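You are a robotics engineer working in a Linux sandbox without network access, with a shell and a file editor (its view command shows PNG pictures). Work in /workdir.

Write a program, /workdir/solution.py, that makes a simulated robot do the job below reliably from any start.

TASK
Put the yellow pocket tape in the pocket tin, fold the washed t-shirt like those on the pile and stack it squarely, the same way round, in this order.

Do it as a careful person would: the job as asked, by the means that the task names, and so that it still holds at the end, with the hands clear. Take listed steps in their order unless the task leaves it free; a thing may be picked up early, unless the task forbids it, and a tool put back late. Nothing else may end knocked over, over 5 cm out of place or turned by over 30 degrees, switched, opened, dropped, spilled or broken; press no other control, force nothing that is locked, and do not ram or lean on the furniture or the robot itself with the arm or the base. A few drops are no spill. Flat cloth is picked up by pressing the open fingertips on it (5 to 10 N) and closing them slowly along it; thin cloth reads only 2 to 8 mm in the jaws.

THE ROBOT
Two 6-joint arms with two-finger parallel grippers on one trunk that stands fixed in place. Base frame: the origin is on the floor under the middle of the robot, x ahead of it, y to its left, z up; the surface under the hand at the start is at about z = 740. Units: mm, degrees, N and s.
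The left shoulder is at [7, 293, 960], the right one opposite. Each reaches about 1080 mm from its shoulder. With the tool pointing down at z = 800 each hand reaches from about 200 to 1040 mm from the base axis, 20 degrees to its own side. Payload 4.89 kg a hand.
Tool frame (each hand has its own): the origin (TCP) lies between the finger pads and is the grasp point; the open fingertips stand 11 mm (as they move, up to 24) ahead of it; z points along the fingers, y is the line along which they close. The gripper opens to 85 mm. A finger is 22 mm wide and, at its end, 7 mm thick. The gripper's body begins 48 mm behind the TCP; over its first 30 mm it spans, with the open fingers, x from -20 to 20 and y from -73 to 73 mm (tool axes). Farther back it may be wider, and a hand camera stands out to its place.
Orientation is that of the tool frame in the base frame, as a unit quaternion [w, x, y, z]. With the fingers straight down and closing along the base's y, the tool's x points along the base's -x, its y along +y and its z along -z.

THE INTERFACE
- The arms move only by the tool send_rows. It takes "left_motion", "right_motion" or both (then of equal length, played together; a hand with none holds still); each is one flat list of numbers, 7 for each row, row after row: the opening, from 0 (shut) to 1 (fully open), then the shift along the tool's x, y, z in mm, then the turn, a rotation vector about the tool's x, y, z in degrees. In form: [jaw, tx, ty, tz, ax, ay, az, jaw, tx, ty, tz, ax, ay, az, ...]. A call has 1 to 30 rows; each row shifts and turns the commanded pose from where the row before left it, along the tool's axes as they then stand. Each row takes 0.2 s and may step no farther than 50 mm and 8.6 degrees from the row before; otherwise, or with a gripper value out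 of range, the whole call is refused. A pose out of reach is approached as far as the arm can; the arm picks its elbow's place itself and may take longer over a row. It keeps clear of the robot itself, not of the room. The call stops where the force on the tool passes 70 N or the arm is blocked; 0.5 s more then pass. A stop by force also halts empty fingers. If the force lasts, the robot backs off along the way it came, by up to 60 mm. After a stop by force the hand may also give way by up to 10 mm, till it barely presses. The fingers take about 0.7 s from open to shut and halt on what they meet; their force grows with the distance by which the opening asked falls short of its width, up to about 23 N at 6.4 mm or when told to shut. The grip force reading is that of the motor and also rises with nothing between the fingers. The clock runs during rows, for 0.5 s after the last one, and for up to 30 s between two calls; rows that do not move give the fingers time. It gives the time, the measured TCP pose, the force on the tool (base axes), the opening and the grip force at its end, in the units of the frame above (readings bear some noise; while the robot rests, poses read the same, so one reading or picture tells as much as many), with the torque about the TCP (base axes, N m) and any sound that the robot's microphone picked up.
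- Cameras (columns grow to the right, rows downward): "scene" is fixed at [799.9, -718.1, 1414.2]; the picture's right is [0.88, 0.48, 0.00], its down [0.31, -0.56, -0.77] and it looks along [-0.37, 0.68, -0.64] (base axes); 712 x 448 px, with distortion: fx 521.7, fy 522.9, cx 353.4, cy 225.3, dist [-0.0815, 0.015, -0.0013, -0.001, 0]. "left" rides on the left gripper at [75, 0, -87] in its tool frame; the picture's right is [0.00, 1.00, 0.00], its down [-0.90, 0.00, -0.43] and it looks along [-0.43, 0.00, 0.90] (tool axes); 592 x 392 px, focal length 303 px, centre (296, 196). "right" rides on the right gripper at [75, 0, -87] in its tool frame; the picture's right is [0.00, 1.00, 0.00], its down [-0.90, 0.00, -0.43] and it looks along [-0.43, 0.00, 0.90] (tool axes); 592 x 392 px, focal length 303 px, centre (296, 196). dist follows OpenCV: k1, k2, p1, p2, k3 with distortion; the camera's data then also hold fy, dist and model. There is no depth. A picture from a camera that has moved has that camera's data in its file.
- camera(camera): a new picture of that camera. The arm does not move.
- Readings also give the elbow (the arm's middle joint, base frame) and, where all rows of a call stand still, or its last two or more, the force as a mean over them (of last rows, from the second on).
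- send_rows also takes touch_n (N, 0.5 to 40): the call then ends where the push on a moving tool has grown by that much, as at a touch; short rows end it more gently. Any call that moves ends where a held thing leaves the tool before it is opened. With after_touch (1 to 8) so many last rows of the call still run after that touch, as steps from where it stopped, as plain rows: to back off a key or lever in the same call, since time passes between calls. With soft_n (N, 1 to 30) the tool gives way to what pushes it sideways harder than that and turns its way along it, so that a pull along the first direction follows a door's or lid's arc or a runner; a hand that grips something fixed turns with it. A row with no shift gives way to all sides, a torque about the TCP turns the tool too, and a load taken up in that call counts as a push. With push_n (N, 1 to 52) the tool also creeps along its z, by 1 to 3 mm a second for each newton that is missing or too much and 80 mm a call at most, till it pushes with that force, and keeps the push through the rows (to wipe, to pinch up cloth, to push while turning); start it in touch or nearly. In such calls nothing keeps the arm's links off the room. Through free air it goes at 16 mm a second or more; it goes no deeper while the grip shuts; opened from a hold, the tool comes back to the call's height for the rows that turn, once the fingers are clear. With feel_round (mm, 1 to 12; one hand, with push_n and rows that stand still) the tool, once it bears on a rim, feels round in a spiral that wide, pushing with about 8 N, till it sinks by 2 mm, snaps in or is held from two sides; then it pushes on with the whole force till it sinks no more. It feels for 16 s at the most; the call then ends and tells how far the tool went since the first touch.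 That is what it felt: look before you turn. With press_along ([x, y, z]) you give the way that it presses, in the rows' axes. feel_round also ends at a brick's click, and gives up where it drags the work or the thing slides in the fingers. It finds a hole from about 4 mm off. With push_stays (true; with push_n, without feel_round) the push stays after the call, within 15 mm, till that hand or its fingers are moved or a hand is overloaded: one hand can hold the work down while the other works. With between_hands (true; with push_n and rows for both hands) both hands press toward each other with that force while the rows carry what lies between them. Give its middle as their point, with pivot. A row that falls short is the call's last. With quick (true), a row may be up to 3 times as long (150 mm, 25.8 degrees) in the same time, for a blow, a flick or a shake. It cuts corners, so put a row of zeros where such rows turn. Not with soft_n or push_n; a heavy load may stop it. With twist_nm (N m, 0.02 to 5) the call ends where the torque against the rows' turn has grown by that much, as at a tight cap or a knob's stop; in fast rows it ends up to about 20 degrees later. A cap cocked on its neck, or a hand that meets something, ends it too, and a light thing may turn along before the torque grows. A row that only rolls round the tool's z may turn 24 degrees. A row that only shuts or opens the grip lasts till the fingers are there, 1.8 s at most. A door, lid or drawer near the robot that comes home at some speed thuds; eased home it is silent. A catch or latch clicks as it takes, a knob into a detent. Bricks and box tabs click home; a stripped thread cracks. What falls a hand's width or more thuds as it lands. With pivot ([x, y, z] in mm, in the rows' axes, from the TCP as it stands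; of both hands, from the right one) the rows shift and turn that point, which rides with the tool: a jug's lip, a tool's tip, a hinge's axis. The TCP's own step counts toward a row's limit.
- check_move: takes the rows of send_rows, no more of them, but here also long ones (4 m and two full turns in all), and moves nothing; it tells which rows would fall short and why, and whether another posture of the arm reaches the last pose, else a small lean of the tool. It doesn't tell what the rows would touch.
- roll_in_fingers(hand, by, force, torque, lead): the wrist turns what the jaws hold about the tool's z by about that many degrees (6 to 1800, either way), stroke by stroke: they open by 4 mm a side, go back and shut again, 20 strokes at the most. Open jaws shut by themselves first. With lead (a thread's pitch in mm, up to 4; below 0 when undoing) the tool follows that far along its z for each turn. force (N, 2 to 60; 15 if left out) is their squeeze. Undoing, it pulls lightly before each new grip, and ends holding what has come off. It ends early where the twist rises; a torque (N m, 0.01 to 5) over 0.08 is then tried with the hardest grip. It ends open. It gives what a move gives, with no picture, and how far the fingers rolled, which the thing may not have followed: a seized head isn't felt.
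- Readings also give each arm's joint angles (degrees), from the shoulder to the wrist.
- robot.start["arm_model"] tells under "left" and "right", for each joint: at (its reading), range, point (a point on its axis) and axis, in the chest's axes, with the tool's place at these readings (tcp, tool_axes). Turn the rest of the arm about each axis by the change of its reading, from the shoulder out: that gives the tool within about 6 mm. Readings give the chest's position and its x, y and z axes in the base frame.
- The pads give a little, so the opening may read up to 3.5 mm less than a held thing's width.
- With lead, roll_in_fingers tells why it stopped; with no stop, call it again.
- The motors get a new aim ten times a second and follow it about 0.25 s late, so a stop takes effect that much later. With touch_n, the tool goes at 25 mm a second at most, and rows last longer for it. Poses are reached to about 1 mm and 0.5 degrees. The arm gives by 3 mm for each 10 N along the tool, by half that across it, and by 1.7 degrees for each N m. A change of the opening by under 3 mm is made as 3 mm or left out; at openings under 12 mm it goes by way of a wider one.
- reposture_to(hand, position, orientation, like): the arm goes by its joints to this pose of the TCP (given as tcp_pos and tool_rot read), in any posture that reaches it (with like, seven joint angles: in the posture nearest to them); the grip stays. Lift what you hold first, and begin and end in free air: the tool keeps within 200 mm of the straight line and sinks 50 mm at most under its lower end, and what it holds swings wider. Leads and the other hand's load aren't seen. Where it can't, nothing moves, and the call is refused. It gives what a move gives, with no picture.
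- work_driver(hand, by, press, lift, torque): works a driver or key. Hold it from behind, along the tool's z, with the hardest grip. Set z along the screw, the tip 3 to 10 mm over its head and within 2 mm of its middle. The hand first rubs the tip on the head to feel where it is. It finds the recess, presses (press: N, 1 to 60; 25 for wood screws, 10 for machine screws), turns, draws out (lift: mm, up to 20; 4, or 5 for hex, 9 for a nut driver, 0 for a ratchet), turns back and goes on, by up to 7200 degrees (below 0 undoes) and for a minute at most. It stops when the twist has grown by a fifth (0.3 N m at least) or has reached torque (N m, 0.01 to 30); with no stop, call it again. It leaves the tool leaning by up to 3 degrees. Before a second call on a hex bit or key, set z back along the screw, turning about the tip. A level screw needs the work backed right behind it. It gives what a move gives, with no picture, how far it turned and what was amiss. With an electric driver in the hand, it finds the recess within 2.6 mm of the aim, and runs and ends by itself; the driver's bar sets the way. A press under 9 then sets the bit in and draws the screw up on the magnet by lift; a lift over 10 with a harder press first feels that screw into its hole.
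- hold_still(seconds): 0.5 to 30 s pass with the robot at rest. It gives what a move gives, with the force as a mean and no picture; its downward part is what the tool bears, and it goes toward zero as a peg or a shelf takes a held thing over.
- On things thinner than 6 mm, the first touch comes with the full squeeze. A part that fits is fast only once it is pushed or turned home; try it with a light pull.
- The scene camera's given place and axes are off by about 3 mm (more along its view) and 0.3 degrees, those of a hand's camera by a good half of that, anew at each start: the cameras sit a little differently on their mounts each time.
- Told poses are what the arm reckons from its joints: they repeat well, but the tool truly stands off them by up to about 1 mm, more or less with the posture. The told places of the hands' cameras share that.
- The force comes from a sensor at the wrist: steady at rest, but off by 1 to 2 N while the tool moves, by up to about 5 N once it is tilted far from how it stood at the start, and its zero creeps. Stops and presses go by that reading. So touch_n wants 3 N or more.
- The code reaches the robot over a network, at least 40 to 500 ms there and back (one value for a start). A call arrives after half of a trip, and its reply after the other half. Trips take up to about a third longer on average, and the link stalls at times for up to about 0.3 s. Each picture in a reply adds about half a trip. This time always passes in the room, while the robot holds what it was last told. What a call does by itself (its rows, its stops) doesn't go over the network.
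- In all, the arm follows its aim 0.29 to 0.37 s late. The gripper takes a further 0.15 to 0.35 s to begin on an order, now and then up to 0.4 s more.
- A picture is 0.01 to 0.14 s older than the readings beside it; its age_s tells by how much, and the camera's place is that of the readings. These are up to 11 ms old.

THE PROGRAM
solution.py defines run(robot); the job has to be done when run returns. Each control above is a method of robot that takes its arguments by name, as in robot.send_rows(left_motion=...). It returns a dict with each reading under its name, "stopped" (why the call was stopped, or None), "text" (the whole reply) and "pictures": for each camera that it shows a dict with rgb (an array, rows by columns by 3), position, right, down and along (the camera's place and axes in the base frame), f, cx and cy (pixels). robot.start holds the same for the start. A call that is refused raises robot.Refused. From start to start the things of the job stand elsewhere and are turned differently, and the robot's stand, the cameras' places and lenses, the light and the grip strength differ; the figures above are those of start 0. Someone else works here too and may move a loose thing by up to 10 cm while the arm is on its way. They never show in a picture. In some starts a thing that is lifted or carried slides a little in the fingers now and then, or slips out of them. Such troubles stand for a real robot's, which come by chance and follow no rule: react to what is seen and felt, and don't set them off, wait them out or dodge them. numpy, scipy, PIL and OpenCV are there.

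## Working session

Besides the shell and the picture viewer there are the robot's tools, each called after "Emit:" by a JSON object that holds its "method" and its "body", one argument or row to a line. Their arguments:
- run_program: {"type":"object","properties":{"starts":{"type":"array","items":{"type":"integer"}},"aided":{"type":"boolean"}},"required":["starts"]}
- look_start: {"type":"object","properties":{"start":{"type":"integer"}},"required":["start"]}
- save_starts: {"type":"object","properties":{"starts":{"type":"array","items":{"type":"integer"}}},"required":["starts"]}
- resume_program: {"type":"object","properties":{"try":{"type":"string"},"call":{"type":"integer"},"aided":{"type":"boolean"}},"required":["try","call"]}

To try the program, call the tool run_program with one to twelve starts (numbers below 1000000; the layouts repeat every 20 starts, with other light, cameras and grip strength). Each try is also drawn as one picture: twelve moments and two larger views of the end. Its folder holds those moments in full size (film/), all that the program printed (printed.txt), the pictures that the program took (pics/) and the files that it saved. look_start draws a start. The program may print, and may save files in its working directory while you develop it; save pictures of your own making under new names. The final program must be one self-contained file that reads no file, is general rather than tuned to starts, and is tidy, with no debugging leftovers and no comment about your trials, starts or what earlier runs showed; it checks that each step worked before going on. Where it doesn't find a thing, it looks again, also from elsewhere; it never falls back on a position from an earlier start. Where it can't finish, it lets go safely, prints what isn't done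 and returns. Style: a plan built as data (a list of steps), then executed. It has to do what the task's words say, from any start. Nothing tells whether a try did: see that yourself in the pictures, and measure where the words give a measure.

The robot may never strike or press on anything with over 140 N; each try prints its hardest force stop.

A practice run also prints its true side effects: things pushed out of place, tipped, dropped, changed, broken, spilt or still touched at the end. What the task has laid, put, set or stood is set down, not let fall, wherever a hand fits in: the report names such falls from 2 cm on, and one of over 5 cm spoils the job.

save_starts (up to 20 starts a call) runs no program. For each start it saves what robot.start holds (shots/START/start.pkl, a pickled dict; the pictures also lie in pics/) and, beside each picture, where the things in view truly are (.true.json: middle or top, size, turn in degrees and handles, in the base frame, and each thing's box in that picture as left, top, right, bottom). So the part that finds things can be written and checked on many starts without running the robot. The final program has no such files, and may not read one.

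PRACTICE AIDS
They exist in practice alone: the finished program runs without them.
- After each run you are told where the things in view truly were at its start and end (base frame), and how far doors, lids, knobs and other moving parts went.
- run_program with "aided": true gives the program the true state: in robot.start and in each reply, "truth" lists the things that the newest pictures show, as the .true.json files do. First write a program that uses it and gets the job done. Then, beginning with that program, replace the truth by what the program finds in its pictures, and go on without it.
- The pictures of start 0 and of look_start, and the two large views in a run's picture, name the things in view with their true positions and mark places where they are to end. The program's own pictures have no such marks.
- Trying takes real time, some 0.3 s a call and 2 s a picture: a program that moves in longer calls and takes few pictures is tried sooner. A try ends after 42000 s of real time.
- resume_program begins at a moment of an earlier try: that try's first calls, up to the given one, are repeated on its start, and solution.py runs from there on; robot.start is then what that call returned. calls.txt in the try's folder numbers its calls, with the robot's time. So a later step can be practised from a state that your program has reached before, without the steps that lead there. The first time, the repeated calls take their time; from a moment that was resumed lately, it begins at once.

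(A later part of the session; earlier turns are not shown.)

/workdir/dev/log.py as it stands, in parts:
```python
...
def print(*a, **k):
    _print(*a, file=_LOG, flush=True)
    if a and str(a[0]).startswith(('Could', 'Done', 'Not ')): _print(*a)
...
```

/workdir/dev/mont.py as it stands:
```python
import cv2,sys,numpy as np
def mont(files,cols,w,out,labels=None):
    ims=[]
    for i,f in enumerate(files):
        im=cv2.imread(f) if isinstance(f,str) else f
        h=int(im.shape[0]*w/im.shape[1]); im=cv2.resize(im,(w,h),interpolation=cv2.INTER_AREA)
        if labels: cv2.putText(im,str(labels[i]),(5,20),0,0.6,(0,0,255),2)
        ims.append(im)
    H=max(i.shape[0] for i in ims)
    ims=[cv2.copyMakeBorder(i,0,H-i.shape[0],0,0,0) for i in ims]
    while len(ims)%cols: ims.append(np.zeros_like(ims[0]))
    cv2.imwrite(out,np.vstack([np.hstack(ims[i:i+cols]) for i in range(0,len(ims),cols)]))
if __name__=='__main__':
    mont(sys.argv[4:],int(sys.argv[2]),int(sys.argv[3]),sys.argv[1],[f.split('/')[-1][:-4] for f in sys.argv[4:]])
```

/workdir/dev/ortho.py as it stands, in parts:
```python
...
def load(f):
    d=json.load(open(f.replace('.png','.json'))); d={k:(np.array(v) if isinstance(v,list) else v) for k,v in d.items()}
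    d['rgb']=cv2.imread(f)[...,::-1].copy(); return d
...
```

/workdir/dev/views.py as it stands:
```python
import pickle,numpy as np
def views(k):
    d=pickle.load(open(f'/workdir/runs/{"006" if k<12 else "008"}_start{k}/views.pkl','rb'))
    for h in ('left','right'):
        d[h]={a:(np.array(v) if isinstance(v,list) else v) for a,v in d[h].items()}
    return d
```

```bash
cd /workdir/dev; cat src/f_job.py
```

```text
# ---------------------------------------------------------------- the job

SURVEY = [{LEFT: (400, 170), RIGHT: (420, -720)}, {LEFT: (760, -20), RIGHT: (760, -520)},
          {LEFT: (640, 380), RIGHT: (600, -950)}, {LEFT: (420, -100), RIGHT: (380, -900)}]
TAPE_WIDTH = 52
PINCH_FORCE = 8


class Job:
    """What is known of the things, and the steps that change them."""

    def __init__(self, robot):
        self.hands = Hands(robot)
        self.edges = self.tape = self.tin = self.shirt = self.pile = None
        self.spot = self.home = None        # where the pile is needed, and where it belongs
        self.look_of_pile = PILE

    def survey(self):
        """Find everything, from more places as long as something is missing."""
        views = self.hands.look(SURVEY[0], 520)
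        for targets in SURVEY[1:]:
            views += self.hands.look(targets, 520)
            found = [locate(views, thing) for thing in (TAPE, TIN, SHIRT, PILE)]
            self.edges = table_edges(views)
            if self.edges and all(pose is not None for pose in found):
                self.tape, self.tin, self.shirt, self.pile = found
                self.hands.far_edge = self.edges.far
                return
        raise Trouble('the tape, the tin, the shirt and the pile are not all to be seen')

    def find(self, thing, near, hand, height):
        """Look at a thing afresh where it was, and from elsewhere if it doesn't show there."""
        length, width = np.ptp(thing.outline, axis=0)
        views = []
        for aside, higher, turn in [(0, 0, 0), (0, 150, -30), (-150, 150, -90), (150, 150, 30)]:
            views += self.hands.look({hand: middle(thing, near) + (0, aside)}, min(560, height + higher),
                                     near[2] + 90 * (length >= width) + turn)
            pose = locate(views, thing, near)
            if pose is not None:
                return pose
        raise Trouble(f'the {thing.name} is not to be seen')

    # ------------------------------------------------------------ the tape

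    def tape_in_tin(self):
        self.tin = self.find(TIN, self.tin, LEFT, 380)
        self.tape = self.find(TAPE, self.tape, LEFT, 280)
        return (np.abs(relative(self.tin, self.tape)) < TIN.outline.max(0) - 20).all()

    def put_tape(self):
        if self.tape_in_tin():
            return
        try:
            self.carry_tape()
        finally:
            self.hands.grip([LEFT], [max(0.78, self.hands.jaws[LEFT])])
            self.hands.withdraw()
        if not self.tape_in_tin():
            raise Trouble('it does not lie in the tin')

    def carry_tape(self):
        hands = self.hands
        tin = placed(self.tin, TIN.outline)
        yaws = wrap(self.tape[2], 90) + np.array([0, -90, 90])
        yaw = max(yaws, key=lambda yaw: min(15, separation(
            placed((*self.tape[:2], yaw), rectangle(-12, 12, -55, 55)), tin)))
        grasp = np.r_[self.tape[:2], TABLE + 3, yaw, 0, 0]
        target = np.r_[self.tin[:2], TABLE + 3, yaw + wrap(self.tin[2] + 90 - yaw, 180), 0, 0]
        hands.jaws[LEFT] = 0.95
        hands.travel({LEFT: above(grasp, 40)})
        if hands.move(LEFT, grasp, step=5, ramp=1, touch_n=5):
            raise Trouble('a finger met something on the way down')
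        hands.grip([LEFT], [0.5])
        if abs(hands.width(LEFT) - TAPE_WIDTH) > 6:
            raise Trouble('the jaws did not close on it')
        hands.move(LEFT, above(grasp, 45), above(target, 45), step=30)
        hands.move(LEFT, above(target, -6), step=4, ramp=1, touch_n=4)
        if hands.poses[LEFT, 2] > target[2] + 17:
            hands.move(LEFT, above(target, 45), above(grasp, 45), step=30)
            hands.move(LEFT, above(grasp, -6), step=4, ramp=1, touch_n=4)
            raise Trouble('it met the rim of the tin')
        self.tape = self.tin

    # ------------------------------------------------------------ the shirt

    def approach(self, fold, paths):
        """Bring the hands over the start of a path that they can follow, and return that path."""
        hands = self.hands
        hands.jaws = [fold.opening] * 2
        for path in paths:
            hands.travel(dict(enumerate(raised(path[0]))))
            if hands.can_follow(path):
                if has_moved([hands.picture(hand) for hand in BOTH], fold.thing, self.shirt):
                    raise Trouble('the shirt has been moved')
                return path
        raise Trouble('the hands cannot both follow the fold')

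    def pinch(self, fold, poses):
        """Press the open fingertips on the cloth and shut them along it, until they hold every layer."""
        hands = self.hands
        start = poses.copy()
        start[:, 2] += 3 + 11 * np.sin(np.radians(np.linalg.norm(start[:, 4:], axis=1)))
        for more in range(4):
            opening = fold.opening + 0.1 * more
            hands.jaws = [opening] * 2
            hands.follow([above(start, 30)])
            hands.follow([start], step=10, ramp=1)
            hands.grip(BOTH, [opening] * 3 + [*np.arange(opening, 0.05, -0.125), 0, 0],
                       push_n=PINCH_FORCE + 0.6 * more)
            if min(map(hands.width, BOTH)) > fold.thickness:
                return
            self.release()
        raise Trouble('the cloth could not be pinched')

    def release(self):
        self.hands.grip(BOTH, [0.4])
        self.hands.withdraw()

    def fold(self, fold, paths):
        hands = self.hands
        path = self.approach(fold, paths)
        self.pinch(fold, path[0])
        reached = 0
        try:
            for station, step, seconds in fold.moves:
                hands.follow(path[LEG * reached + 1:LEG * station + 1], step=step, ramp=5)
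                if min(map(hands.width, BOTH)) < 1:
                    raise Trouble('the cloth slipped out of a hand')
                if seconds:
                    hands.rest(seconds)
                reached = station
        except Trouble:
            nearest = np.abs(path - hands.poses).sum((1, 2)).argmin()
            hands.follow(path[nearest:] if reached > 1 else above(path[nearest::-1], 10), step=30)
            raise
        finally:
            self.release()

    def fold_across(self):
        self.shirt = self.find(SHIRT, self.shirt, RIGHT, 560)
        paths, place, self.spot = plan_layout(self.shirt, self.tin, self.pile, self.edges)
        self.fold(CROSS_FOLD, paths)
        self.shirt = place

    def see_folded(self):
        self.shirt = self.find(FOLDED, self.shirt, RIGHT, 540)

    def fold_onto_pile(self):
        self.see_folded()
        self.fold(SIDE_FOLDS, plan_fold(SIDE_FOLDS, self.shirt, self.pile, self.pile, self.edges.far))
        self.look_of_pile = STACK

    def check_stack(self):
        if np.linalg.norm(relative(self.pile, self.find(STACK, self.pile, RIGHT, 540))) > 25:
            raise Trouble('the shirt does not lie squarely on the pile')

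    # ------------------------------------------------------------ the pile

    def see_pile(self):
        self.pile = self.find(self.look_of_pile, self.pile, RIGHT, 540)

    def pile_is_at(self, goal, tolerance):
        return np.linalg.norm(relative(self.pile, goal)) < tolerance

    def slide_pile(self, goal, lean):
        """Push the pile to a place, with two fingertips low on its side."""
        if self.pile_is_at(goal, 20):
            return
        hands = self.hands
        ready, start, end, away = push_poses(self.pile, goal, lean)
        hands.jaws[RIGHT] = 1.0
        hands.travel({LEFT: PARKED[LEFT], RIGHT: above(ready, 120)})
        try:
            hands.move(RIGHT, above(ready, 75), step=20)
            if hands.move(RIGHT, ready, step=5, ramp=1, touch_n=4):
                raise Trouble('a finger met something beside the pile')
            hands.move(RIGHT, start, step=8, ramp=1)
            hands.move(RIGHT, end, step=22, ramp=4)
            hands.move(RIGHT, away, step=30)
        finally:
            self.pile = self.pile + np.r_[hands.poses[RIGHT, :2] - ready[:2], 0]
            self.see_pile()
        if not self.pile_is_at(goal, 30):
            raise Trouble('it did not go where it was pushed')

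    def fetch_pile(self):
        if self.home is None:
            self.see_pile()
            self.home = self.pile
        self.slide_pile(self.spot, 0)

    def return_pile(self):
        if self.home is not None:
            self.slide_pile(self.home, 10)

    def park(self):
        self.hands.travel(dict(enumerate(PARKED)))


# A step that tidies up is taken even after another one has failed.
Step = namedtuple('Step', 'name action tries tidies')
PLAN = [Step('find the things', Job.survey, 2, False),
        Step('put the tape in the tin', Job.put_tape, 5, False),
        Step('fold the shirt across', Job.fold_across, 3, False),
        Step('check the cross fold', Job.see_folded, 1, False),
        Step('slide the pile within reach of both hands', Job.fetch_pile, 3, False),
        Step('fold the sides under, onto the pile', Job.fold_onto_pile, 3, False),
        Step('check the stack', Job.check_stack, 1, False),
        Step('slide the pile back to its place', Job.return_pile, 3, True),
        Step('take the hands clear', Job.park, 2, True)]


def carry_out(step, job, robot):
    for _ in range(step.tries):
        try:
            step.action(job)
            return True
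        except (Trouble, robot.Refused) as trouble:
            print(f'Could not {step.name}: {trouble}.')
    return False


def run(robot):
    job = Job(robot)
    undone = []
    for step in PLAN:
        if (undone and not step.tidies) or not carry_out(step, job, robot):
            undone.append(step.name)
    print('Not done: ' + '; '.join(undone) + '.' if undone else 'Done.')
```

```bash
cd /workdir/dev; cat src/b_vision.py; cat log.py
```

```text
# ---------------------------------------------------------------- seeing

Thing = namedtuple('Thing', 'name colour outline height headings slack')
Edges = namedtuple('Edges', 'near far left')
AHEAD = range(-45, 46, 3)
TAPE = Thing('tape', 'yellow', rectangle(-26, 26, -26, 26), 22, range(-40, 50, 10), 5)
TIN = Thing('tin', 'metal', rectangle(-65, 65, -50, 50), 28, range(-90, 90, 6), 5)
SHIRT = Thing('shirt', 'cloth', mirrored([(0, 249), (412, 249), (395, 296), (530, 381), (645, 215),
                                          (670, 143), (700, 78), (681, 0)]), 2, AHEAD, 6)
BODY_HALF = 249                     # from the shirt's middle to its side seam
CREASE = 338                        # from its hem to the cross fold
FOLDED = Thing('half-folded shirt', 'cloth', mirrored([(CREASE - 2, 249), (408, 249), (408, 290), (585, 302),
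                                                       (636, 225), (666, 143), (697, 78), (680, 0)]), 6, AHEAD, 14)
LAYER = 20                          # thickness of a folded shirt
PILE = Thing('pile', 'cloth', mirrored([(-180, 137), (144, 141), (160, 84), (177, 71), (163, 0)]),
             3 * LAYER - 8, AHEAD, 12)
STACK = Thing('stack', 'cloth', mirrored([(-182, 143), (147, 143), (165, 88), (182, 74), (167, 0)]),
              3 * LAYER + 8, AHEAD, 22)
PILE_TOP = TABLE + 3 * LAYER
PILE_HALF = np.array([186.0, 143.0])

CELL = 5.0                          # the map of the work top
MAP_ORIGIN = np.array([100.0, -1350.0])
MAP = MAP_ORIGIN + CELL * np.stack(np.mgrid[:240, :440], -1)


def middle(thing, pose):
    return placed(pose, [(thing.outline.min(0) + thing.outline.max(0)) / 2])[0]


def filled(mask):
    out = np.zeros(mask.shape, np.uint8)
    for contour in cv2.findContours(np.uint8(mask), cv2.RETR_EXTERNAL, cv2.CHAIN_APPROX_SIMPLE)[0]:
        cv2.fillConvexPoly(out, cv2.convexHull(contour), 1)
    return out > 0


def opened(mask, size):
    return cv2.morphologyEx(np.uint8(mask), cv2.MORPH_OPEN, np.ones((size, size), np.uint8)) > 0


class View:
    """A hand camera's picture as maps per colour: 1 it is, -1 it is not, 0 hidden."""

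    def __init__(self, picture):
        self.eye = np.array(picture['position'], float)
        self.axes = np.array([picture[k] for k in ('right', 'down', 'along')], float)
        self.focal = picture['f']
        self.centre = np.array([picture['cx'], picture['cy']]) - 0.5
        rgb = cv2.GaussianBlur(np.float32(picture['rgb']) / 255, (0, 0), 0.7)
        hue, saturation, value = cv2.split(cv2.cvtColor(rgb, cv2.COLOR_RGB2HSV))
        cloth = (hue < 33) & (saturation > 0.5) & (value > 0.27)
        top = (hue > 180) & (hue < 240) & (saturation > 0.12) & (value > 0.17)
        yellow = opened((hue > 35) & (hue < 70) & (saturation > 0.4) & (value > 0.3), 2)
        labels = cv2.connectedComponents(np.uint8(opened(~cloth & ~top, 5)))[1]
        border = np.r_[labels[0], labels[-1], labels[:, 0], labels[:, -1]]
        hidden = np.isin(labels, border[border > 0])
        yellow, metal = filled(yellow), filled((labels > 0) & ~hidden)
        self.maps = {'cloth': np.float32(cloth) - top,
                     'top': np.float32(top),
                     'yellow': np.float32(yellow) - (~yellow & ~hidden),
                     'metal': np.float32(metal) - (~metal & ~hidden)}

    def sample(self, colour, points, z):
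        z = np.broadcast_to(z, points.shape[:-1])[..., None]
        ray = (np.concatenate([points, z], -1) - self.eye) @ self.axes.T
        pixels = np.float32(self.centre + self.focal * ray[..., :2] / np.maximum(ray[..., 2:], 1))
        return cv2.remap(self.maps[colour], pixels[..., 0], pixels[..., 1], cv2.INTER_LINEAR)


def mosaic(views, colour, z):
    layers = np.array([view.sample(colour, MAP, z) for view in views])
    return np.float32(layers.sum(0) / np.maximum(np.abs(layers).sum(0), 1))


def rim_points(outline):
    """Points spaced along an outline, clear of its corners and of sleeves, and their outward normals."""
    spacing = min(22, np.ptp(outline[:, 1]) / 14)
    points, normals = [], []
    for start, end in zip(outline, np.roll(outline, -1, 0)):
        length = np.linalg.norm(end - start)
        way = (end - start) / length
        for along in np.linspace(8, length - 8, max(2, int(length / spacing))):
            if abs(start[1] + along * way[1]) <= BODY_HALF:
                points.append(start + along * way)
                normals.append((-way[1], way[0]))
    return np.array(points), np.array(normals)


def edge_offsets(views, thing, pose, reach):
    """How far outside each rim point the pictures show the edge: nan hidden, inf missing."""
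    points, normals = rim_points(thing.outline)
    points, normals = placed(pose, points), placed((0, 0, pose[2]), normals)
    steps = np.arange(-reach - 8, reach + 8.5)
    lines = points[:, None] + steps[:, None] * normals[:, None]
    total, weight, missing = np.zeros((3, len(points)))
    for view in views:
        facing = ((view.eye[:2] - points) * normals).sum(1) > 0
        z = TABLE + np.where(facing, min(8, thing.height / 4), thing.height)
        values = view.sample(thing.colour, lines, z[:, None])
        inner = values.cumsum(1)
        near_best = inner > inner.max(1, keepdims=True) - 0.5
        edge = (near_best * (steps + 0.5)).sum(1) / near_best.sum(1)
        depth = edge[:, None] - steps
        inside, outside = ((values * band).sum(1) / np.maximum(band.sum(1), 1)
                           for band in (np.abs(depth - 6) < 3, np.abs(depth + 6) < 3))
        clear = (inside > 0.5) & (outside < -0.5)
        trust = clear * np.where(facing & (thing.height > 15), 0.1, 1)
        total, weight = total + trust * edge, weight + trust
        missing += np.abs(values.mean(1)) > 0.85
    return np.where(weight > 0, total / np.maximum(weight, 1e-9), np.where(missing, np.inf, np.nan))


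def refine(views, thing, pose):
    """Fit the outline to the edges near it; None if they don't bear it out."""
    points, normals = rim_points(thing.outline)
    size = np.abs(points).max()
    turn = (points[:, 0] * normals[:, 1] - points[:, 1] * normals[:, 0]) / size
    effect = np.c_[normals, turn]
    for reach in (14, 10, 6, 6):
        offsets = edge_offsets(views, thing, pose, thing.slack + reach)
        seen = np.isfinite(offsets)
        if seen.mean() < 0.35 or np.linalg.svd(effect[seen], compute_uv=False)[-1] < 0.5:
            return None
        change = least_squares(lambda c: effect[seen] @ c - offsets[seen], np.zeros(3),
                               loss='soft_l1', f_scale=thing.slack / 2).x
        pose = shifted(pose, *change[:2]) + [0, 0, np.degrees(change[2] / size)]
    return pose if (np.abs(offsets[~np.isnan(offsets)]) < thing.slack).mean() > 0.75 else None


def has_moved(views, thing, pose):
    """Whether many of the edges that these views should show are far from their place."""
    offsets = edge_offsets(views, thing, pose, 40)
    return (np.abs(offsets) > 25).sum() > max(3, (np.abs(offsets) <= 25).sum() / 2)


def locate(views, thing, near=None):
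    """Search the map for the thing's outline, near a pose if one is given; None if it doesn't show."""
    plan = mosaic(views, thing.colour, TABLE + thing.height * 0.7)
    half = int(np.linalg.norm(thing.outline, axis=1).max() / CELL) + 6
    band = np.ones((7, 7), np.uint8)
    best = (-np.inf, None)
    for heading in np.add(thing.headings, 0 if near is None else near[2]):
        shape = np.zeros((2 * half + 1,) * 2, np.uint8)
        corners = half + placed((0, 0, heading), thing.outline)[:, ::-1] / CELL
        cv2.fillPoly(shape, [np.int32(np.round(corners))], 1)
        stamp = 2 * np.float32(shape) - cv2.erode(shape, band) - cv2.dilate(shape, band)
        score = cv2.filter2D(plan, -1, stamp, borderType=cv2.BORDER_CONSTANT) / np.abs(stamp).sum()
        if near is not None:
            score -= np.linalg.norm(MAP + middle(thing, (0, 0, heading)) - middle(thing, near), axis=-1) > 200
        if score.max() > best[0]:
            best = score.max(), np.r_[MAP[np.unravel_index(score.argmax(), score.shape)], heading]
    return refine(views, thing, best[1])


def table_edges(views):
    """How far the work top shows toward the robot, away from it and to the left."""
    shown = opened(mosaic(views, 'top', TABLE) > 0.5, 5) | (mosaic(views, 'cloth', TABLE) > 0.9)
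    labels = cv2.connectedComponents(np.uint8(opened(shown, 5)))[1]
    table = labels == np.bincount(labels[labels > 0], minlength=1).argmax()
    x, y = MAP[table.sum(1) * CELL > 250, 0, 0], MAP[0, table.sum(0) * CELL > 250, 1]
    return Edges(x.min(), x.max(), y.max()) if len(x) and len(y) else None



# ======================= DEV LOGGING
import os, sys, time, pickle
_LOG = open('log.txt', 'a'); _print = print
def print(*a, **k):
    _print(*a, file=_LOG, flush=True)
    if a and str(a[0]).startswith(('Could', 'Done', 'Not ')): _print(*a)
np.set_printoptions(linewidth=220, suppress=True, precision=1)
START = int(os.getcwd().split('start')[-1]); T0 = time.time(); TRUTH = {}; LAST = []
def _who():
    names = []; f = sys._getframe(2)
    while f and f.f_code.co_name != 'carry_out':
        names.append(f.f_code.co_name); f = f.f_back
    return '<'.join(n for n in names if n not in ('follow', '_follow', '_send', '<listcomp>'))[:45]
_send0 = Hands.send
def _send(self, motions, **o):
    st = _send0(self, motions, **o); r = self.readings
    print('%5.1f (%4d) %-40s' % (r['time'], time.time() - T0, _who()), *['| %s F%s w%.1f' % (np.round(self.poses[h]).astype(int), np.round(r[NAMES[h] + '_force']).astype(int), self.width(h)) for h in motions], (st or '')[:150], flush=True)
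    for line in r['text'].split('\n'):
        if 'reach' in line or 'short' in line or 'sound' in line or 'thud' in line: print('   !!', line[:250])
    return st
Hands.send = _send
def snap(robot, cam):
    rep = robot.camera(camera=cam); TRUTH['now'] = rep.get('truth', []); LAST.append(dict(rep['pictures'][cam]))
    return rep['pictures'][cam]
Hands.picture = lambda self, hand: View(snap(self.robot, NAMES[hand]))
def truth(name):
    return [t for t in TRUTH.get('now', []) if name in t['name'] and 'centre' in t]
def cloth(tag='', frame=None):
    t = truth('washed')
    if t:
        t = t[0]; P = np.array(t['own_corners'] + [t['neck']])
        if frame is not None: P[:, :2] = [relative(frame, p) for p in P]
        print('   cloth', tag, 'top', t['top_z'], P.round().astype(int).tolist(), 'open', t['lies_open'])
_locate0 = locate
def locate(views, thing, near=None):
    p = _locate0(views, thing, near)
    key = {'tape': 'pocket tape', 'tin': 'pocket tin', 'pile': 'folded', 'stack': 'folded'}.get(thing.name)
    print('   found', thing.name, p, 'shift', None if p is None or near is None else np.r_[relative(near, p), p[2] - near[2]], [(t['centre'], t['yaw'] + 90 * (key == 'folded')) for t in truth(key)][:1] if key else '')
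    if not key and p is not None: cloth('seen', p)
    return p
_moved0 = has_moved
def has_moved(views, thing, pose):
    o = np.abs(edge_offsets(views, thing, pose, 40)); print('   MOVED?', (o > 25).sum(), (o <= 25).sum(), np.nanmedian(o).round(1))
    return _moved0(views, thing, pose)
_follow0 = Hands.follow
def _follow(self, keys, **o):
    r = _follow0(self, keys, **o)
    if sys._getframe(1).f_code.co_name == 'fold': snap(self.robot, 'scene'); cloth()
    return r
Hands.follow = _follow
_plan_layout0 = plan_layout
def plan_layout(*a):
    r = _plan_layout0(*a); print('   PLAN half', middle(FOLDED, r[1]), r[1][2], 'spot', r[2], 'args', a); return r
def _can(self, path):
    t = self.robot.check_move(**arguments(self.rows(path, BOTH)))['text']
    print('   CHECK', margins(path, self.far_edge).min(0), t[:300].replace('\n', ' '))
    return 'fall short' not in t
Hands.can_follow = _can
def sideviews(job):
    """keeps the last look from above and adds an oblique look at the stack from the right"""
    h = job.hands; c = job.pile; out = dict(pose=c, top=LAST[-1], label=LABEL); cloth('final', c)
    if job.look_of_pile is not STACK: return
    n = unit(c[2] - 90); best = None
    for lean in (20, 30, 10):
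        yaw = bearing(RIGHT, c[:2] + 330 * n) + wrap(c[2] - 90 - bearing(RIGHT, c[:2] + 330 * n))
        pose = np.r_[c[:2] + 330 * n, 1000, yaw + (180 if yaw < 0 else -180), -n * lean]
        pose[:3] -= tool_frame(pose)[1].apply(CAMERA)
        if best is None and margins(np.array([[PARKED[LEFT], pose]]), h.far_edge).min() > 10: best = pose
    if best is not None:
        try: h.travel({RIGHT: best}); h.picture(RIGHT); out['side'] = LAST[-1]
        except Trouble as e: print('   view failed', e)
    pickle.dump(out, open('stack.pkl', 'wb'))
LABEL = ''
PLAN.insert(-2, Step('views', sideviews, 1, True))
```

```bash
cd /workdir/dev; cat pk3.py; cat x7.py; OMP_NUM_THREADS=1 python pk3.py 020; ls /workdir/runs | tail -30
```

```text
"""packet views from stack.pkl"""
import sys,glob,pickle,os,numpy as np,cv2
sys.path.insert(0,'/workdir/dev')
from mont import mont
unit=lambda a:np.array([np.cos(np.radians(a)),np.sin(np.radians(a))])
def ortho(c,pose,z,label,res=1.5,s0=-230,s1=220,w=195):
    S,T=np.meshgrid(np.arange(s1,s0,-res),np.arange(w,-w,-res),indexing='ij')
    P=np.array(pose[:2])+S[...,None]*unit(pose[2])+T[...,None]*unit(pose[2]+90)
    r=(np.concatenate([P,np.full(S.shape+(1,),z)],-1)-c['position'])@np.array([c['right'],c['down'],c['along']]).T
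    uv=np.float32(r[...,:2]/r[...,2:]*c['f']+[c['cx']-.5,c['cy']-.5])
    im=cv2.remap(np.array(c['rgb'])[...,::-1].copy(),uv[...,0],uv[...,1],cv2.INTER_CUBIC)
    px=lambda s,t:(int(round((w-t)/res)),int(round((s1-s)/res)))
    cv2.rectangle(im,px(-186,-143),px(186,143),(0,255,0),1); cv2.putText(im,label,(3,14),0,0.5,(255,255,255),1)
    return im
if __name__=='__main__':
    cells=[]
    for f in sorted(sum((glob.glob(f'/workdir/runs/{r}*/stack.pkl') for r in sys.argv[1:]),[]),key=lambda f:int(f.split('start')[-1].split('/')[0])%20):
        d=pickle.load(open(f,'rb')); n=int(f.split('start')[-1].split('/')[0])
        a=ortho(d['top'],d['pose'],812,f"{n} L{n%20} {d['label']}")
        b=np.zeros((300,186,3),np.uint8)
        if 'side' in d: b=cv2.resize(cv2.rotate(np.array(d['side']['rgb'])[110:370,110:530,::-1],cv2.ROTATE_90_CLOCKWISE),(186,300),interpolation=cv2.INTER_AREA)
        cells.append(np.hstack([a,b]))
    mont(cells,3,cells[0].shape[1],'/workdir/dev/a.png')
LABEL = 'ABC'[START // 20 % 3]
if LABEL == 'B': SIDE_FOLDS = SIDE_FOLDS._replace(moves=[(1, 40, 0), (2, 35, 1.5), (4, 25, 0), (6, 25, 0)])
019_start1002
019_start1022
019_start1042
019_start1062
019_start1082
019_start1102
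019_start1122
019_start1142
019_start1162
019_start1182
019_start1202
019_start1222
020_start1980
020_start1984
020_start1986
020_start1991
020_start1997
020_start1999
020_start2001
020_start2007
020_start2008
020_start2010
020_start2012
020_start2018
021_start1
021_start2
021_start3
021_start4
021_start5
021_start6
```

View /workdir/dev/a.png

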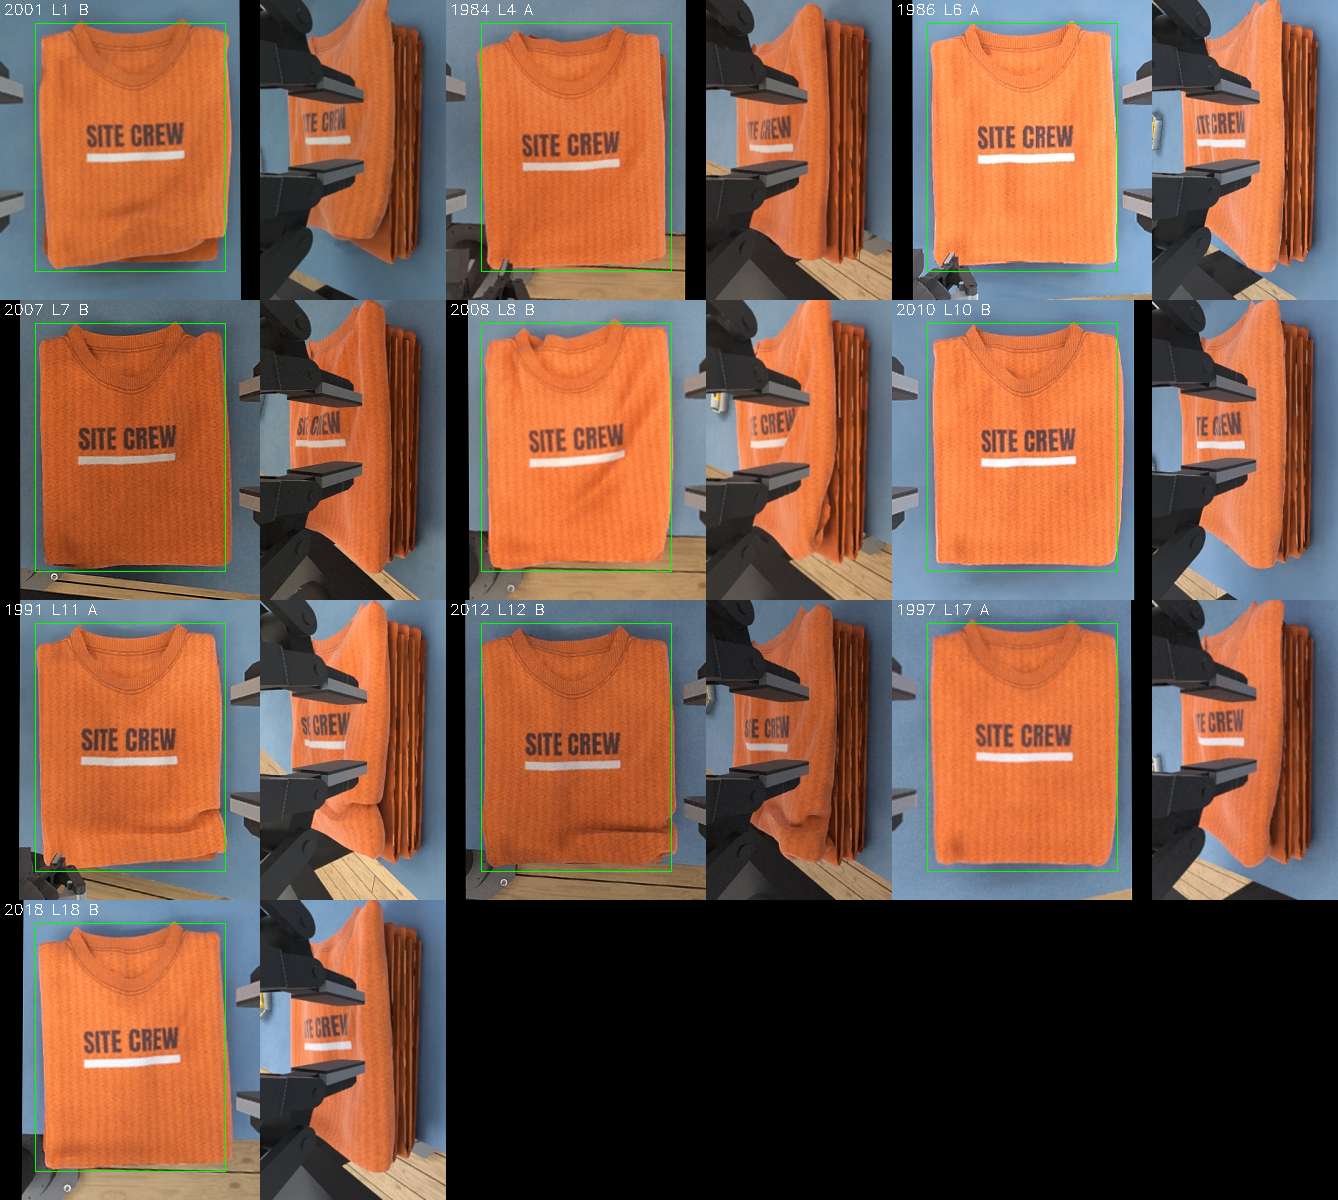

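```bash
cd /workdir/runs; for d in 020_*; do echo "== $d"; grep -E "PLAN|found (half|pile|stack)" $d/log.txt | sed -e 's/args.*//' -e 's/\[\]//' | cut -c1-130 | tail -n +2; done; python - <<'E'
import pickle
d=pickle.load(open('/workdir/shots/0/start.pkl','rb'))
print([k for k in d])
E
grep -m3 -n "joint" 020_start2001/calls.txt | cut -c1-300; head -c 600 020_start2001/calls.txt
```

```text
== 020_start1980
   PLAN half [ 782.8 -255.2] 16.0 spot [ 386.2 -435.9   -3.4] 
   found half-folded shirt [ 286.1 -393.8   15.5] shift [ 0.8  3.7 -0.5] 
   found pile [ 518.9 -889.8   -2.7] shift [-0.7 -5.2  0.7] 
   found pile [ 399.6 -432.1   -1.8] shift [13.4  4.4  0.9] 
   found half-folded shirt [ 287.1 -394.4   15.6] shift [ 0.8 -0.9  0.1] 
   found half-folded shirt None shift None 
   found half-folded shirt [ 286.7 -398.6   16. ] shift [-1.5 -4.   0.4] 
   found half-folded shirt None shift None 
   found half-folded shirt [ 286.4 -399.6   16.1] shift [-0.6 -0.9  0.1] 
   found pile None shift None 
   found pile None shift None 
   found pile [ 499.3 -886.    -2.3] shift [-20.5   3.6  -0.5] 
== 020_start1984
   PLAN half [ 863.3 -193.6] 8.0 spot [ 433.4 -379.5    0.8] 
   found half-folded shirt [ 353.3 -275.6    8.5] shift [  0.1 -10.2   0.5] 
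   found pile [ 538.4 -858.7    1.7] shift [-4.  -0.7  0.9] 
   found pile [ 442.2 -372.     2.8] shift [9.3 7.3 1.1] 
   found half-folded shirt [ 352.9 -270.6    8.2] shift [ 0.3  4.9 -0.3] 
   found stack [ 439.3 -367.     3.8] shift [-2.7  5.2  1. ] 
   found stack [ 532.2 -845.9    5. ] shift [-5.3 13.7  2.1] 
== 020_start1986
   PLAN half [ 578.2 -117.4] -96.0 spot [ 507.8 -456.2   -4.2] 
   found half-folded shirt [628.8 394.6 -95.7] shift [ 2.  -3.1  0.3] 
   found pile [ 587.7 -820.9   -3.9] shift [3.  2.1 0.2] 
   found pile [ 519.5 -449.6   -3.7] shift [12.6  6.9  0.2] 
   found half-folded shirt [630.1 394.4 -95.9] shift [ 0.1  1.2 -0.1] 
   found stack [ 524.7 -452.2   -2.9] shift [ 5.4 -2.2  0.8] 
   found stack [ 575.7 -809.    -3.5] shift [-12.9  12.7   0.2] 
== 020_start1991
   PLAN half [647.  -21.2] -80.0 spot [ 569.5 -384.3   11.8] 
   found half-folded shirt [555.1 483.8 -79.8] shift [ 3.2 -2.8  0.2] 
   found pile [ 649.5 -753.5   11.9] shift [3.  2.3 0.2] 
   found pile [ 564.1 -377.9   13.5] shift [-3.6  7.1  1.6] 
   found half-folded shirt [557.2 484.2 -79.9] shift [-0.   2.1 -0.1] 
   found stack [ 568.  -376.7   14.9] shift [4.1 0.3 1.4] 
   found stack [ 654.3 -740.4   15.4] shift [ 8.7 11.9  1.8] 
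== 020_start1997
   PLAN half [ 606.6 -101.5] -88.0 spot [ 556.1 -452.9  -12.9] 
   found half-folded shirt [584.4 414.3 -87.4] shift [ 0.3 -4.2  0.6] 
   found pile [ 645.4 -922.9  -12.2] shift [-4.1  1.8  0.7] 
   found pile [ 582.1 -453.7  -12.5] shift [26.1  4.4 -0.3] 
   found half-folded shirt [586.1 414.5 -87.6] shift [-0.1  1.8 -0.2] 
   found stack [ 588.3 -458.3  -12.4] shift [ 7.1 -3.2  0.1] 
   found stack [ 619.5 -908.7  -13. ] shift [-29.2   8.7  -0.5] 
== 020_start1999
   PLAN half [ 849.3 -145.6] 8.0 spot [ 419.3 -341.5   20.9] 
   found half-folded shirt [ 341.8 -219.9    8.3] shift [ 3.6 -3.   0.3] 
   found pile [ 608.  -826.6   21.7] shift [ 3.5 -0.5  0.8] 
   found pile [ 414.5 -337.1   23.2] shift [-2.   5.7  1.5] 
   found half-folded shirt [ 344.9 -222.9    8.8] shift [ 2.6 -3.4  0.5] 
   found half-folded shirt None shift None 
   found half-folded shirt [ 343.1 -219.7    8.2] shift [-1.2  3.5 -0.6] 
   found half-folded shirt None shift None 
   found half-folded shirt [ 343.  -218.7    8.1] shift [ 0.1  0.9 -0.1] 
   found pile None shift None 
   found pile None shift None 
   found pile None shift None 
   found pile None shift None 
== 020_start2001
   PLAN half [598.6 -69.5] -88.0 spot [ 513.3 -465.2  -15.5] 
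   found half-folded shirt [575.6 447.2 -87.3] shift [-0.7 -4.9  0.7] 
   found pile [ 455.  -739.   -15.5] shift [-2.4  0.6  0. ] 
   found pile [ 515.7 -460.2  -14.1] shift [1.3 5.6 1.3] 
   found half-folded shirt [577.1 447.6 -87.4] shift [-0.3  1.5 -0.1] 
   found stack [ 522.1 -468.9  -13.4] shift [ 8.3 -6.9  0.7] 
   found stack [ 461.6 -738.6  -13.2] shift [6.7 2.4 0.9] 
== 020_start2007
   PLAN half [658.4 -20.6] -72.0 spot [ 436.2 -429.2    5.1] 
   found half-folded shirt [494.3 466.2 -71.8] shift [ 2.8 -5.6  0.2] 
   found pile [ 423.7 -693.1    5.1] shift [ 0.8 -1.8  0. ] 
   found pile [ 431.3 -426.1    6.6] shift [-4.1  3.1  1.5] 
   found half-folded shirt [495.9 466.8 -72. ] shift [-0.1  1.6 -0.2] 
   found stack [ 434.8 -431.9    8.6] shift [ 2.9 -6.1  2.1] 
   found stack [ 431.4 -692.1    9.1] shift [7.9 0.9 2.5] 
== 020_start2008
   found pile [ 581.3 -808.6    0.6] shift None 
   PLAN half [ 875.3 -193.6] 8.0 spot [ 439.  -430.1    0.6] 
   found half-folded shirt [ 368.7 -267.     8.3] shift [ 4.5 -2.2  0.3] 
   found pile [ 584.4 -808.3    0.7] shift [3.1 0.3 0.1] 
   found pile [ 449.6 -427.2    1.4] shift [11.3  2.   0.7] 
   found half-folded shirt None shift None 
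   found half-folded shirt [ 365.7 -261.7    7.5] shift [-2.1  5.7 -0.8] 
   found stack [ 454.2 -431.2    2.6] shift [ 4.5 -4.1  1.2] 
   found stack [ 572.4 -803.5    2.3] shift [-12.5   5.3   0.9] 
== 020_start2010
   PLAN half [628.6 -37.5] -88.0 spot [ 586.6 -418.5  -10.8] 
   found half-folded shirt [620.6 476.7 -88.5] shift [ 2.3  9.9 -0.5] 
   found pile [ 536.2 -813.2  -10.8] shift [-3.5  2.8  0. ] 
   found pile [ 594.8 -416.4  -10.2] shift [8.1 3.3 0.6] 
   found half-folded shirt [621.3 477.  -88.5] shift [-0.2  0.8 -0. ] 
   found stack [ 597.6 -425.   -10.2] shift [ 4.2 -8.  -0.1] 
   found stack [ 532.2 -811.2  -10.3] shift [-3.6  2.1 -0.2] 
== 020_start2012
   PLAN half [ 837.3 -161.6] 8.0 spot [ 433.4 -429.8    2.9] 
   found half-folded shirt [ 330.6 -253.9   10.8] shift [  1.9 -20.9   2.8] 
   found pile [ 478.9 -805.4    3. ] shift [-0.   2.5  0.1] 
   found pile [ 436.2 -422.4    4.1] shift [3.3 7.4 1.1] 
   found half-folded shirt [ 330.5 -249.2   10. ] shift [ 0.7  4.7 -0.7] 
   found stack [ 436.7 -424.5    5.7] shift [ 0.4 -2.1  1.7] 
   found stack [ 481.2 -796.7    4.7] shift [3.3 8.6 0.6] 
== 020_start2018
   PLAN half [ 826.  -172.9] 24.0 spot [ 437.8 -420.     1.4] 
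   found half-folded shirt [ 360.4 -386.4   24.6] shift [ 4.4 -5.7  0.6] 
   found pile [ 608.9 -777.8    1.7] shift [ 1.9 -1.9  0.3] 
   found pile [ 455.4 -414.6    1.9] shift [17.7  5.   0.1] 
   found half-folded shirt [ 363.1 -386.1   24.7] shift [ 2.5 -0.9  0.1] 
   found stack [ 457.8 -420.6    5.5] shift [ 2.2 -6.1  3.6] 
   found stack [ 589.6 -774.8    4.9] shift [-19.2   4.    3.1] 
['stopped', 'text', 'time', 'left_tcp_pos', 'left_tool_rot', 'left_force', 'left_torque', 'left_grip_width', 'left_finger_force', 'left_joint angles', 'left_elbow', 'right_tcp_pos', 'right_tool_rot', 'right_force', 'right_torque', 'right_grip_width', 'right_finger_force', 'right_joint angles', 'right_elbow', 'chest position', 'chest axes', 'pictures', 'arm_model']
1 3.3 s send_rows
2 3.5 s camera
3 3.8 s camera
4 7.8 s send_rows
5 8.0 s camera
6 8.3 s camera
7 13.8 s send_rows
8 13.9 s camera
9 17.1 s send_rows
10 17.3 s camera
11 22.7 s send_rows
12 25.3 s send_rows
13 26.8 s send_rows
14 29.8 s send_rows
15 33.1 s send_rows
16 34.5 s send_rows
17 36.1 s send_rows
18 38.5 s send_rows
19 38.6 s camera
20 41.2 s send_rows
21 41.4 s camera
22 44.7 s send_rows
23 44.9 s camera
24 62.2 s send_rows
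25 62.4 s check_move
26 62.6 s camera
27 62.8 s camera
28 64.4 s send_rows
29 66.0 s send_rows
30 70.2 s send_rows
31 74.5 s send_rows
32 74.7 s camera
33 78.9 s 
```

```bash
cd /workdir/dev; cat test_plan.py; cat layouts.py; cat mock.py
```

```text
import sys,pickle,time
exec(''.join(open(f'/workdir/dev/src/{f}.py').read() for f in ('a_head','b_vision','c_arm','d_plan')))
from layouts import layout
np.set_printoptions(linewidth=200,suppress=True)
def rand(k):
    g=np.random.default_rng(k); hem=g.choice([238,288,338,388],p=[.3,.3,.3,.1]); cy=g.choice([-140,-190,-240,-290,-340],p=[.15,.3,.3,.15,.1]); u=g.uniform
    return dict(hem=float(hem),cy=float(cy),tin=(hem+u(170,350),cy+u(325,500),u(-36,36)),pile=(hem+u(175,320),cy-u(475,590),u(-20,20)))
_pf=plan_fold; N=[0]
def plan_fold(*a): N[0]+=1; return _pf(*a)
for k in map(int,sys.argv[1:]):
    L=layout(k) if k<20 else rand(k); t0=time.time(); N[0]=0
    shirt=np.array([L['hem'],L['cy'],0.]); pile=np.array(L['pile'],float); far=L['hem']+757; tin=np.array(L['tin'],float)
    try: cross,place,spot=plan_layout(shirt,tin,pile,Edges(L['hem']-35,far,L['cy']+735))
    except Trouble as e: print(k,{a:np.round(b).tolist() for a,b in L.items()},'none',N[0]//2,flush=True); continue
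    n=N[0]//2; t=time.time()-t0; sides=plan_fold(SIDE_FOLDS,place,spot,spot,far)[0]; r=relative(pile,spot); A=placed(place,FOLDED_AREA)
    print(k,'half',np.round(middle(FOLDED,place)),place[2],'left %.0f skew %.0f'%(r[1],np.degrees(np.arctan2(-r[0],r[1]))),'spot',np.round(spot),'min',[round(margins(P,far,q).min()) for P,q in ((cross[0],pile),(sides,spot))],'clear %.0f %.0f'%(separation(A,placed(tin,TIN.outline)),separation(A,swept_by(pile,spot))),'n',n,'t %.0f'%t,flush=True)
import json,numpy as np
PILE={0:(518,-887,-93),1:(458,-738,-106),2:(561,-800,-89),3:(448,-759,-101),4:(541,-856,-89),5:(480,-746,-106),6:(587,-823,-94),7:(422,-690,-85),8:(584,-806,-90),9:(558,-677,-98),10:(541,-810,-101),11:(651,-755,-79),12:(481,-806,-87),13:(511,-608,-93),14:(516,-787,-86),15:(494,-649,-84),16:(533,-698,-96),17:(649,-924,-103),18:(610,-775,-89),19:(606,-827,-69)}
def layout(i):
    T={}
    for c in ['scene','left','right']:
        for t in json.load(open(f'/workdir/shots/{i}/pics/000_{c}.true.json'))['things']:
            if 'centre' in t: T[t['name'].split()[0]]=t
    cx,cy=T['washed']['centre'][:2]; hem=cx-367
    p=PILE.get(i,(hem+280,cy-510,-90))
    return dict(hem=hem,cy=cy,tin=(*T['pocket']['centre'][:2],T['pocket']['yaw']),pile=(p[0],p[1],p[2]+90))
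import sys,pickle,time,json
exec(''.join(open(f).read() for f in sorted(__import__('glob').glob('/workdir/dev/src/[a-z]_*.py'))))
from layouts import layout
from views import views as saved
np.set_printoptions(linewidth=200,suppress=True,precision=0)
class Robot:
    class Refused(Exception): pass
    def __init__(s,k):
        s.start=pickle.load(open(f'/workdir/shots/{k}/start.pkl','rb')); s.r=dict(s.start); s.t=0; s.worst=[]; s.yaw=[0,0]; s.calls=0
    def send_rows(s,**kw):
        s.calls+=1; r=dict(s.r); r['stopped']=None; P=[]; n=max(len(v)//7 for k,v in kw.items() if 'motion' in k)
        assert 1<=n<=30
        for h in BOTH:
            p=np.array(r[NAMES[h]+'_tcp_pos']); R=Rotation.from_quat(np.roll(r[NAMES[h]+'_tool_rot'],-1)); Q=[]
            rows=np.reshape(kw.get(NAMES[h]+'_motion',[-1,0,0,0,0,0,0]*n),(-1,7)); assert len(rows)==n
            for row in rows:
                assert np.linalg.norm(row[1:4])<=50 and np.linalg.norm(row[4:])<=8.6,row
                p=p+R.apply(row[1:4]); R=R*Rotation.from_rotvec(row[4:],degrees=True); Q.append(hand_pose(p,R,s.yaw[h])); s.yaw[h]=Q[-1][3]
            r[NAMES[h]+'_tcp_pos']=p; r[NAMES[h]+'_tool_rot']=np.roll(R.as_quat(),1); P.append(Q)
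            if row[0]>=0: assert row[0]<=1; r[NAMES[h]+'_grip_width']=max(7,85*row[0]) if not (row[0]==.5) else 52
        m=margins(np.array(P).swapaxes(0,1),FAR).min(0); s.t+=n*.2+.8
        if m.min()<10: print('   call',s.calls,*[sys._getframe(i).f_code.co_name for i in (3,4,5)],m)
        s.r=r; return r
    def check_move(s,**kw): return {'text':'ok'}
    def hold_still(s,seconds): s.t+=seconds; return s.r
    def camera(s,camera): return {'pictures':{camera:None}}
View=lambda p:None; has_moved=lambda *a:False
_pl=plan_layout
def plan_layout(*a):
    r=_pl(*a); print('   half',middle(FOLDED,r[1]),r[1][2],'spot',r[2]); return r
_pf=plan_fold
def plan_fold(*a):
    r=_pf(*a)
    if sys._getframe(1).f_code.co_name=='fold_onto_pile': print('   sides',margins(r[0],a[-1],a[-2]).min(0))
    return r
for k in map(int,sys.argv[1:]):
    L=layout(k); FAR=L['hem']+752; t=[t for t in saved(k)['truth'] if 'tape' in t['name']][0]
    T={'tape':np.array([*t['centre'][:2],t['yaw']]),'tin':np.array(L['tin']),'shirt':np.array([L['hem'],L['cy'],0.]),'pile':np.array(L['pile'],float)}
    def locate(views,thing,near=None):
        if near is None: return T[thing.name]
        return near
    table_edges=lambda v:Edges(L['hem']-38,FAR,L['cy']+735)
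    print('layout',k); r=Robot(k); t0=time.time(); run(r); print('  time %.0f calls %d cpu %.0f'%(r.t,r.calls,time.time()-t0),flush=True)
```

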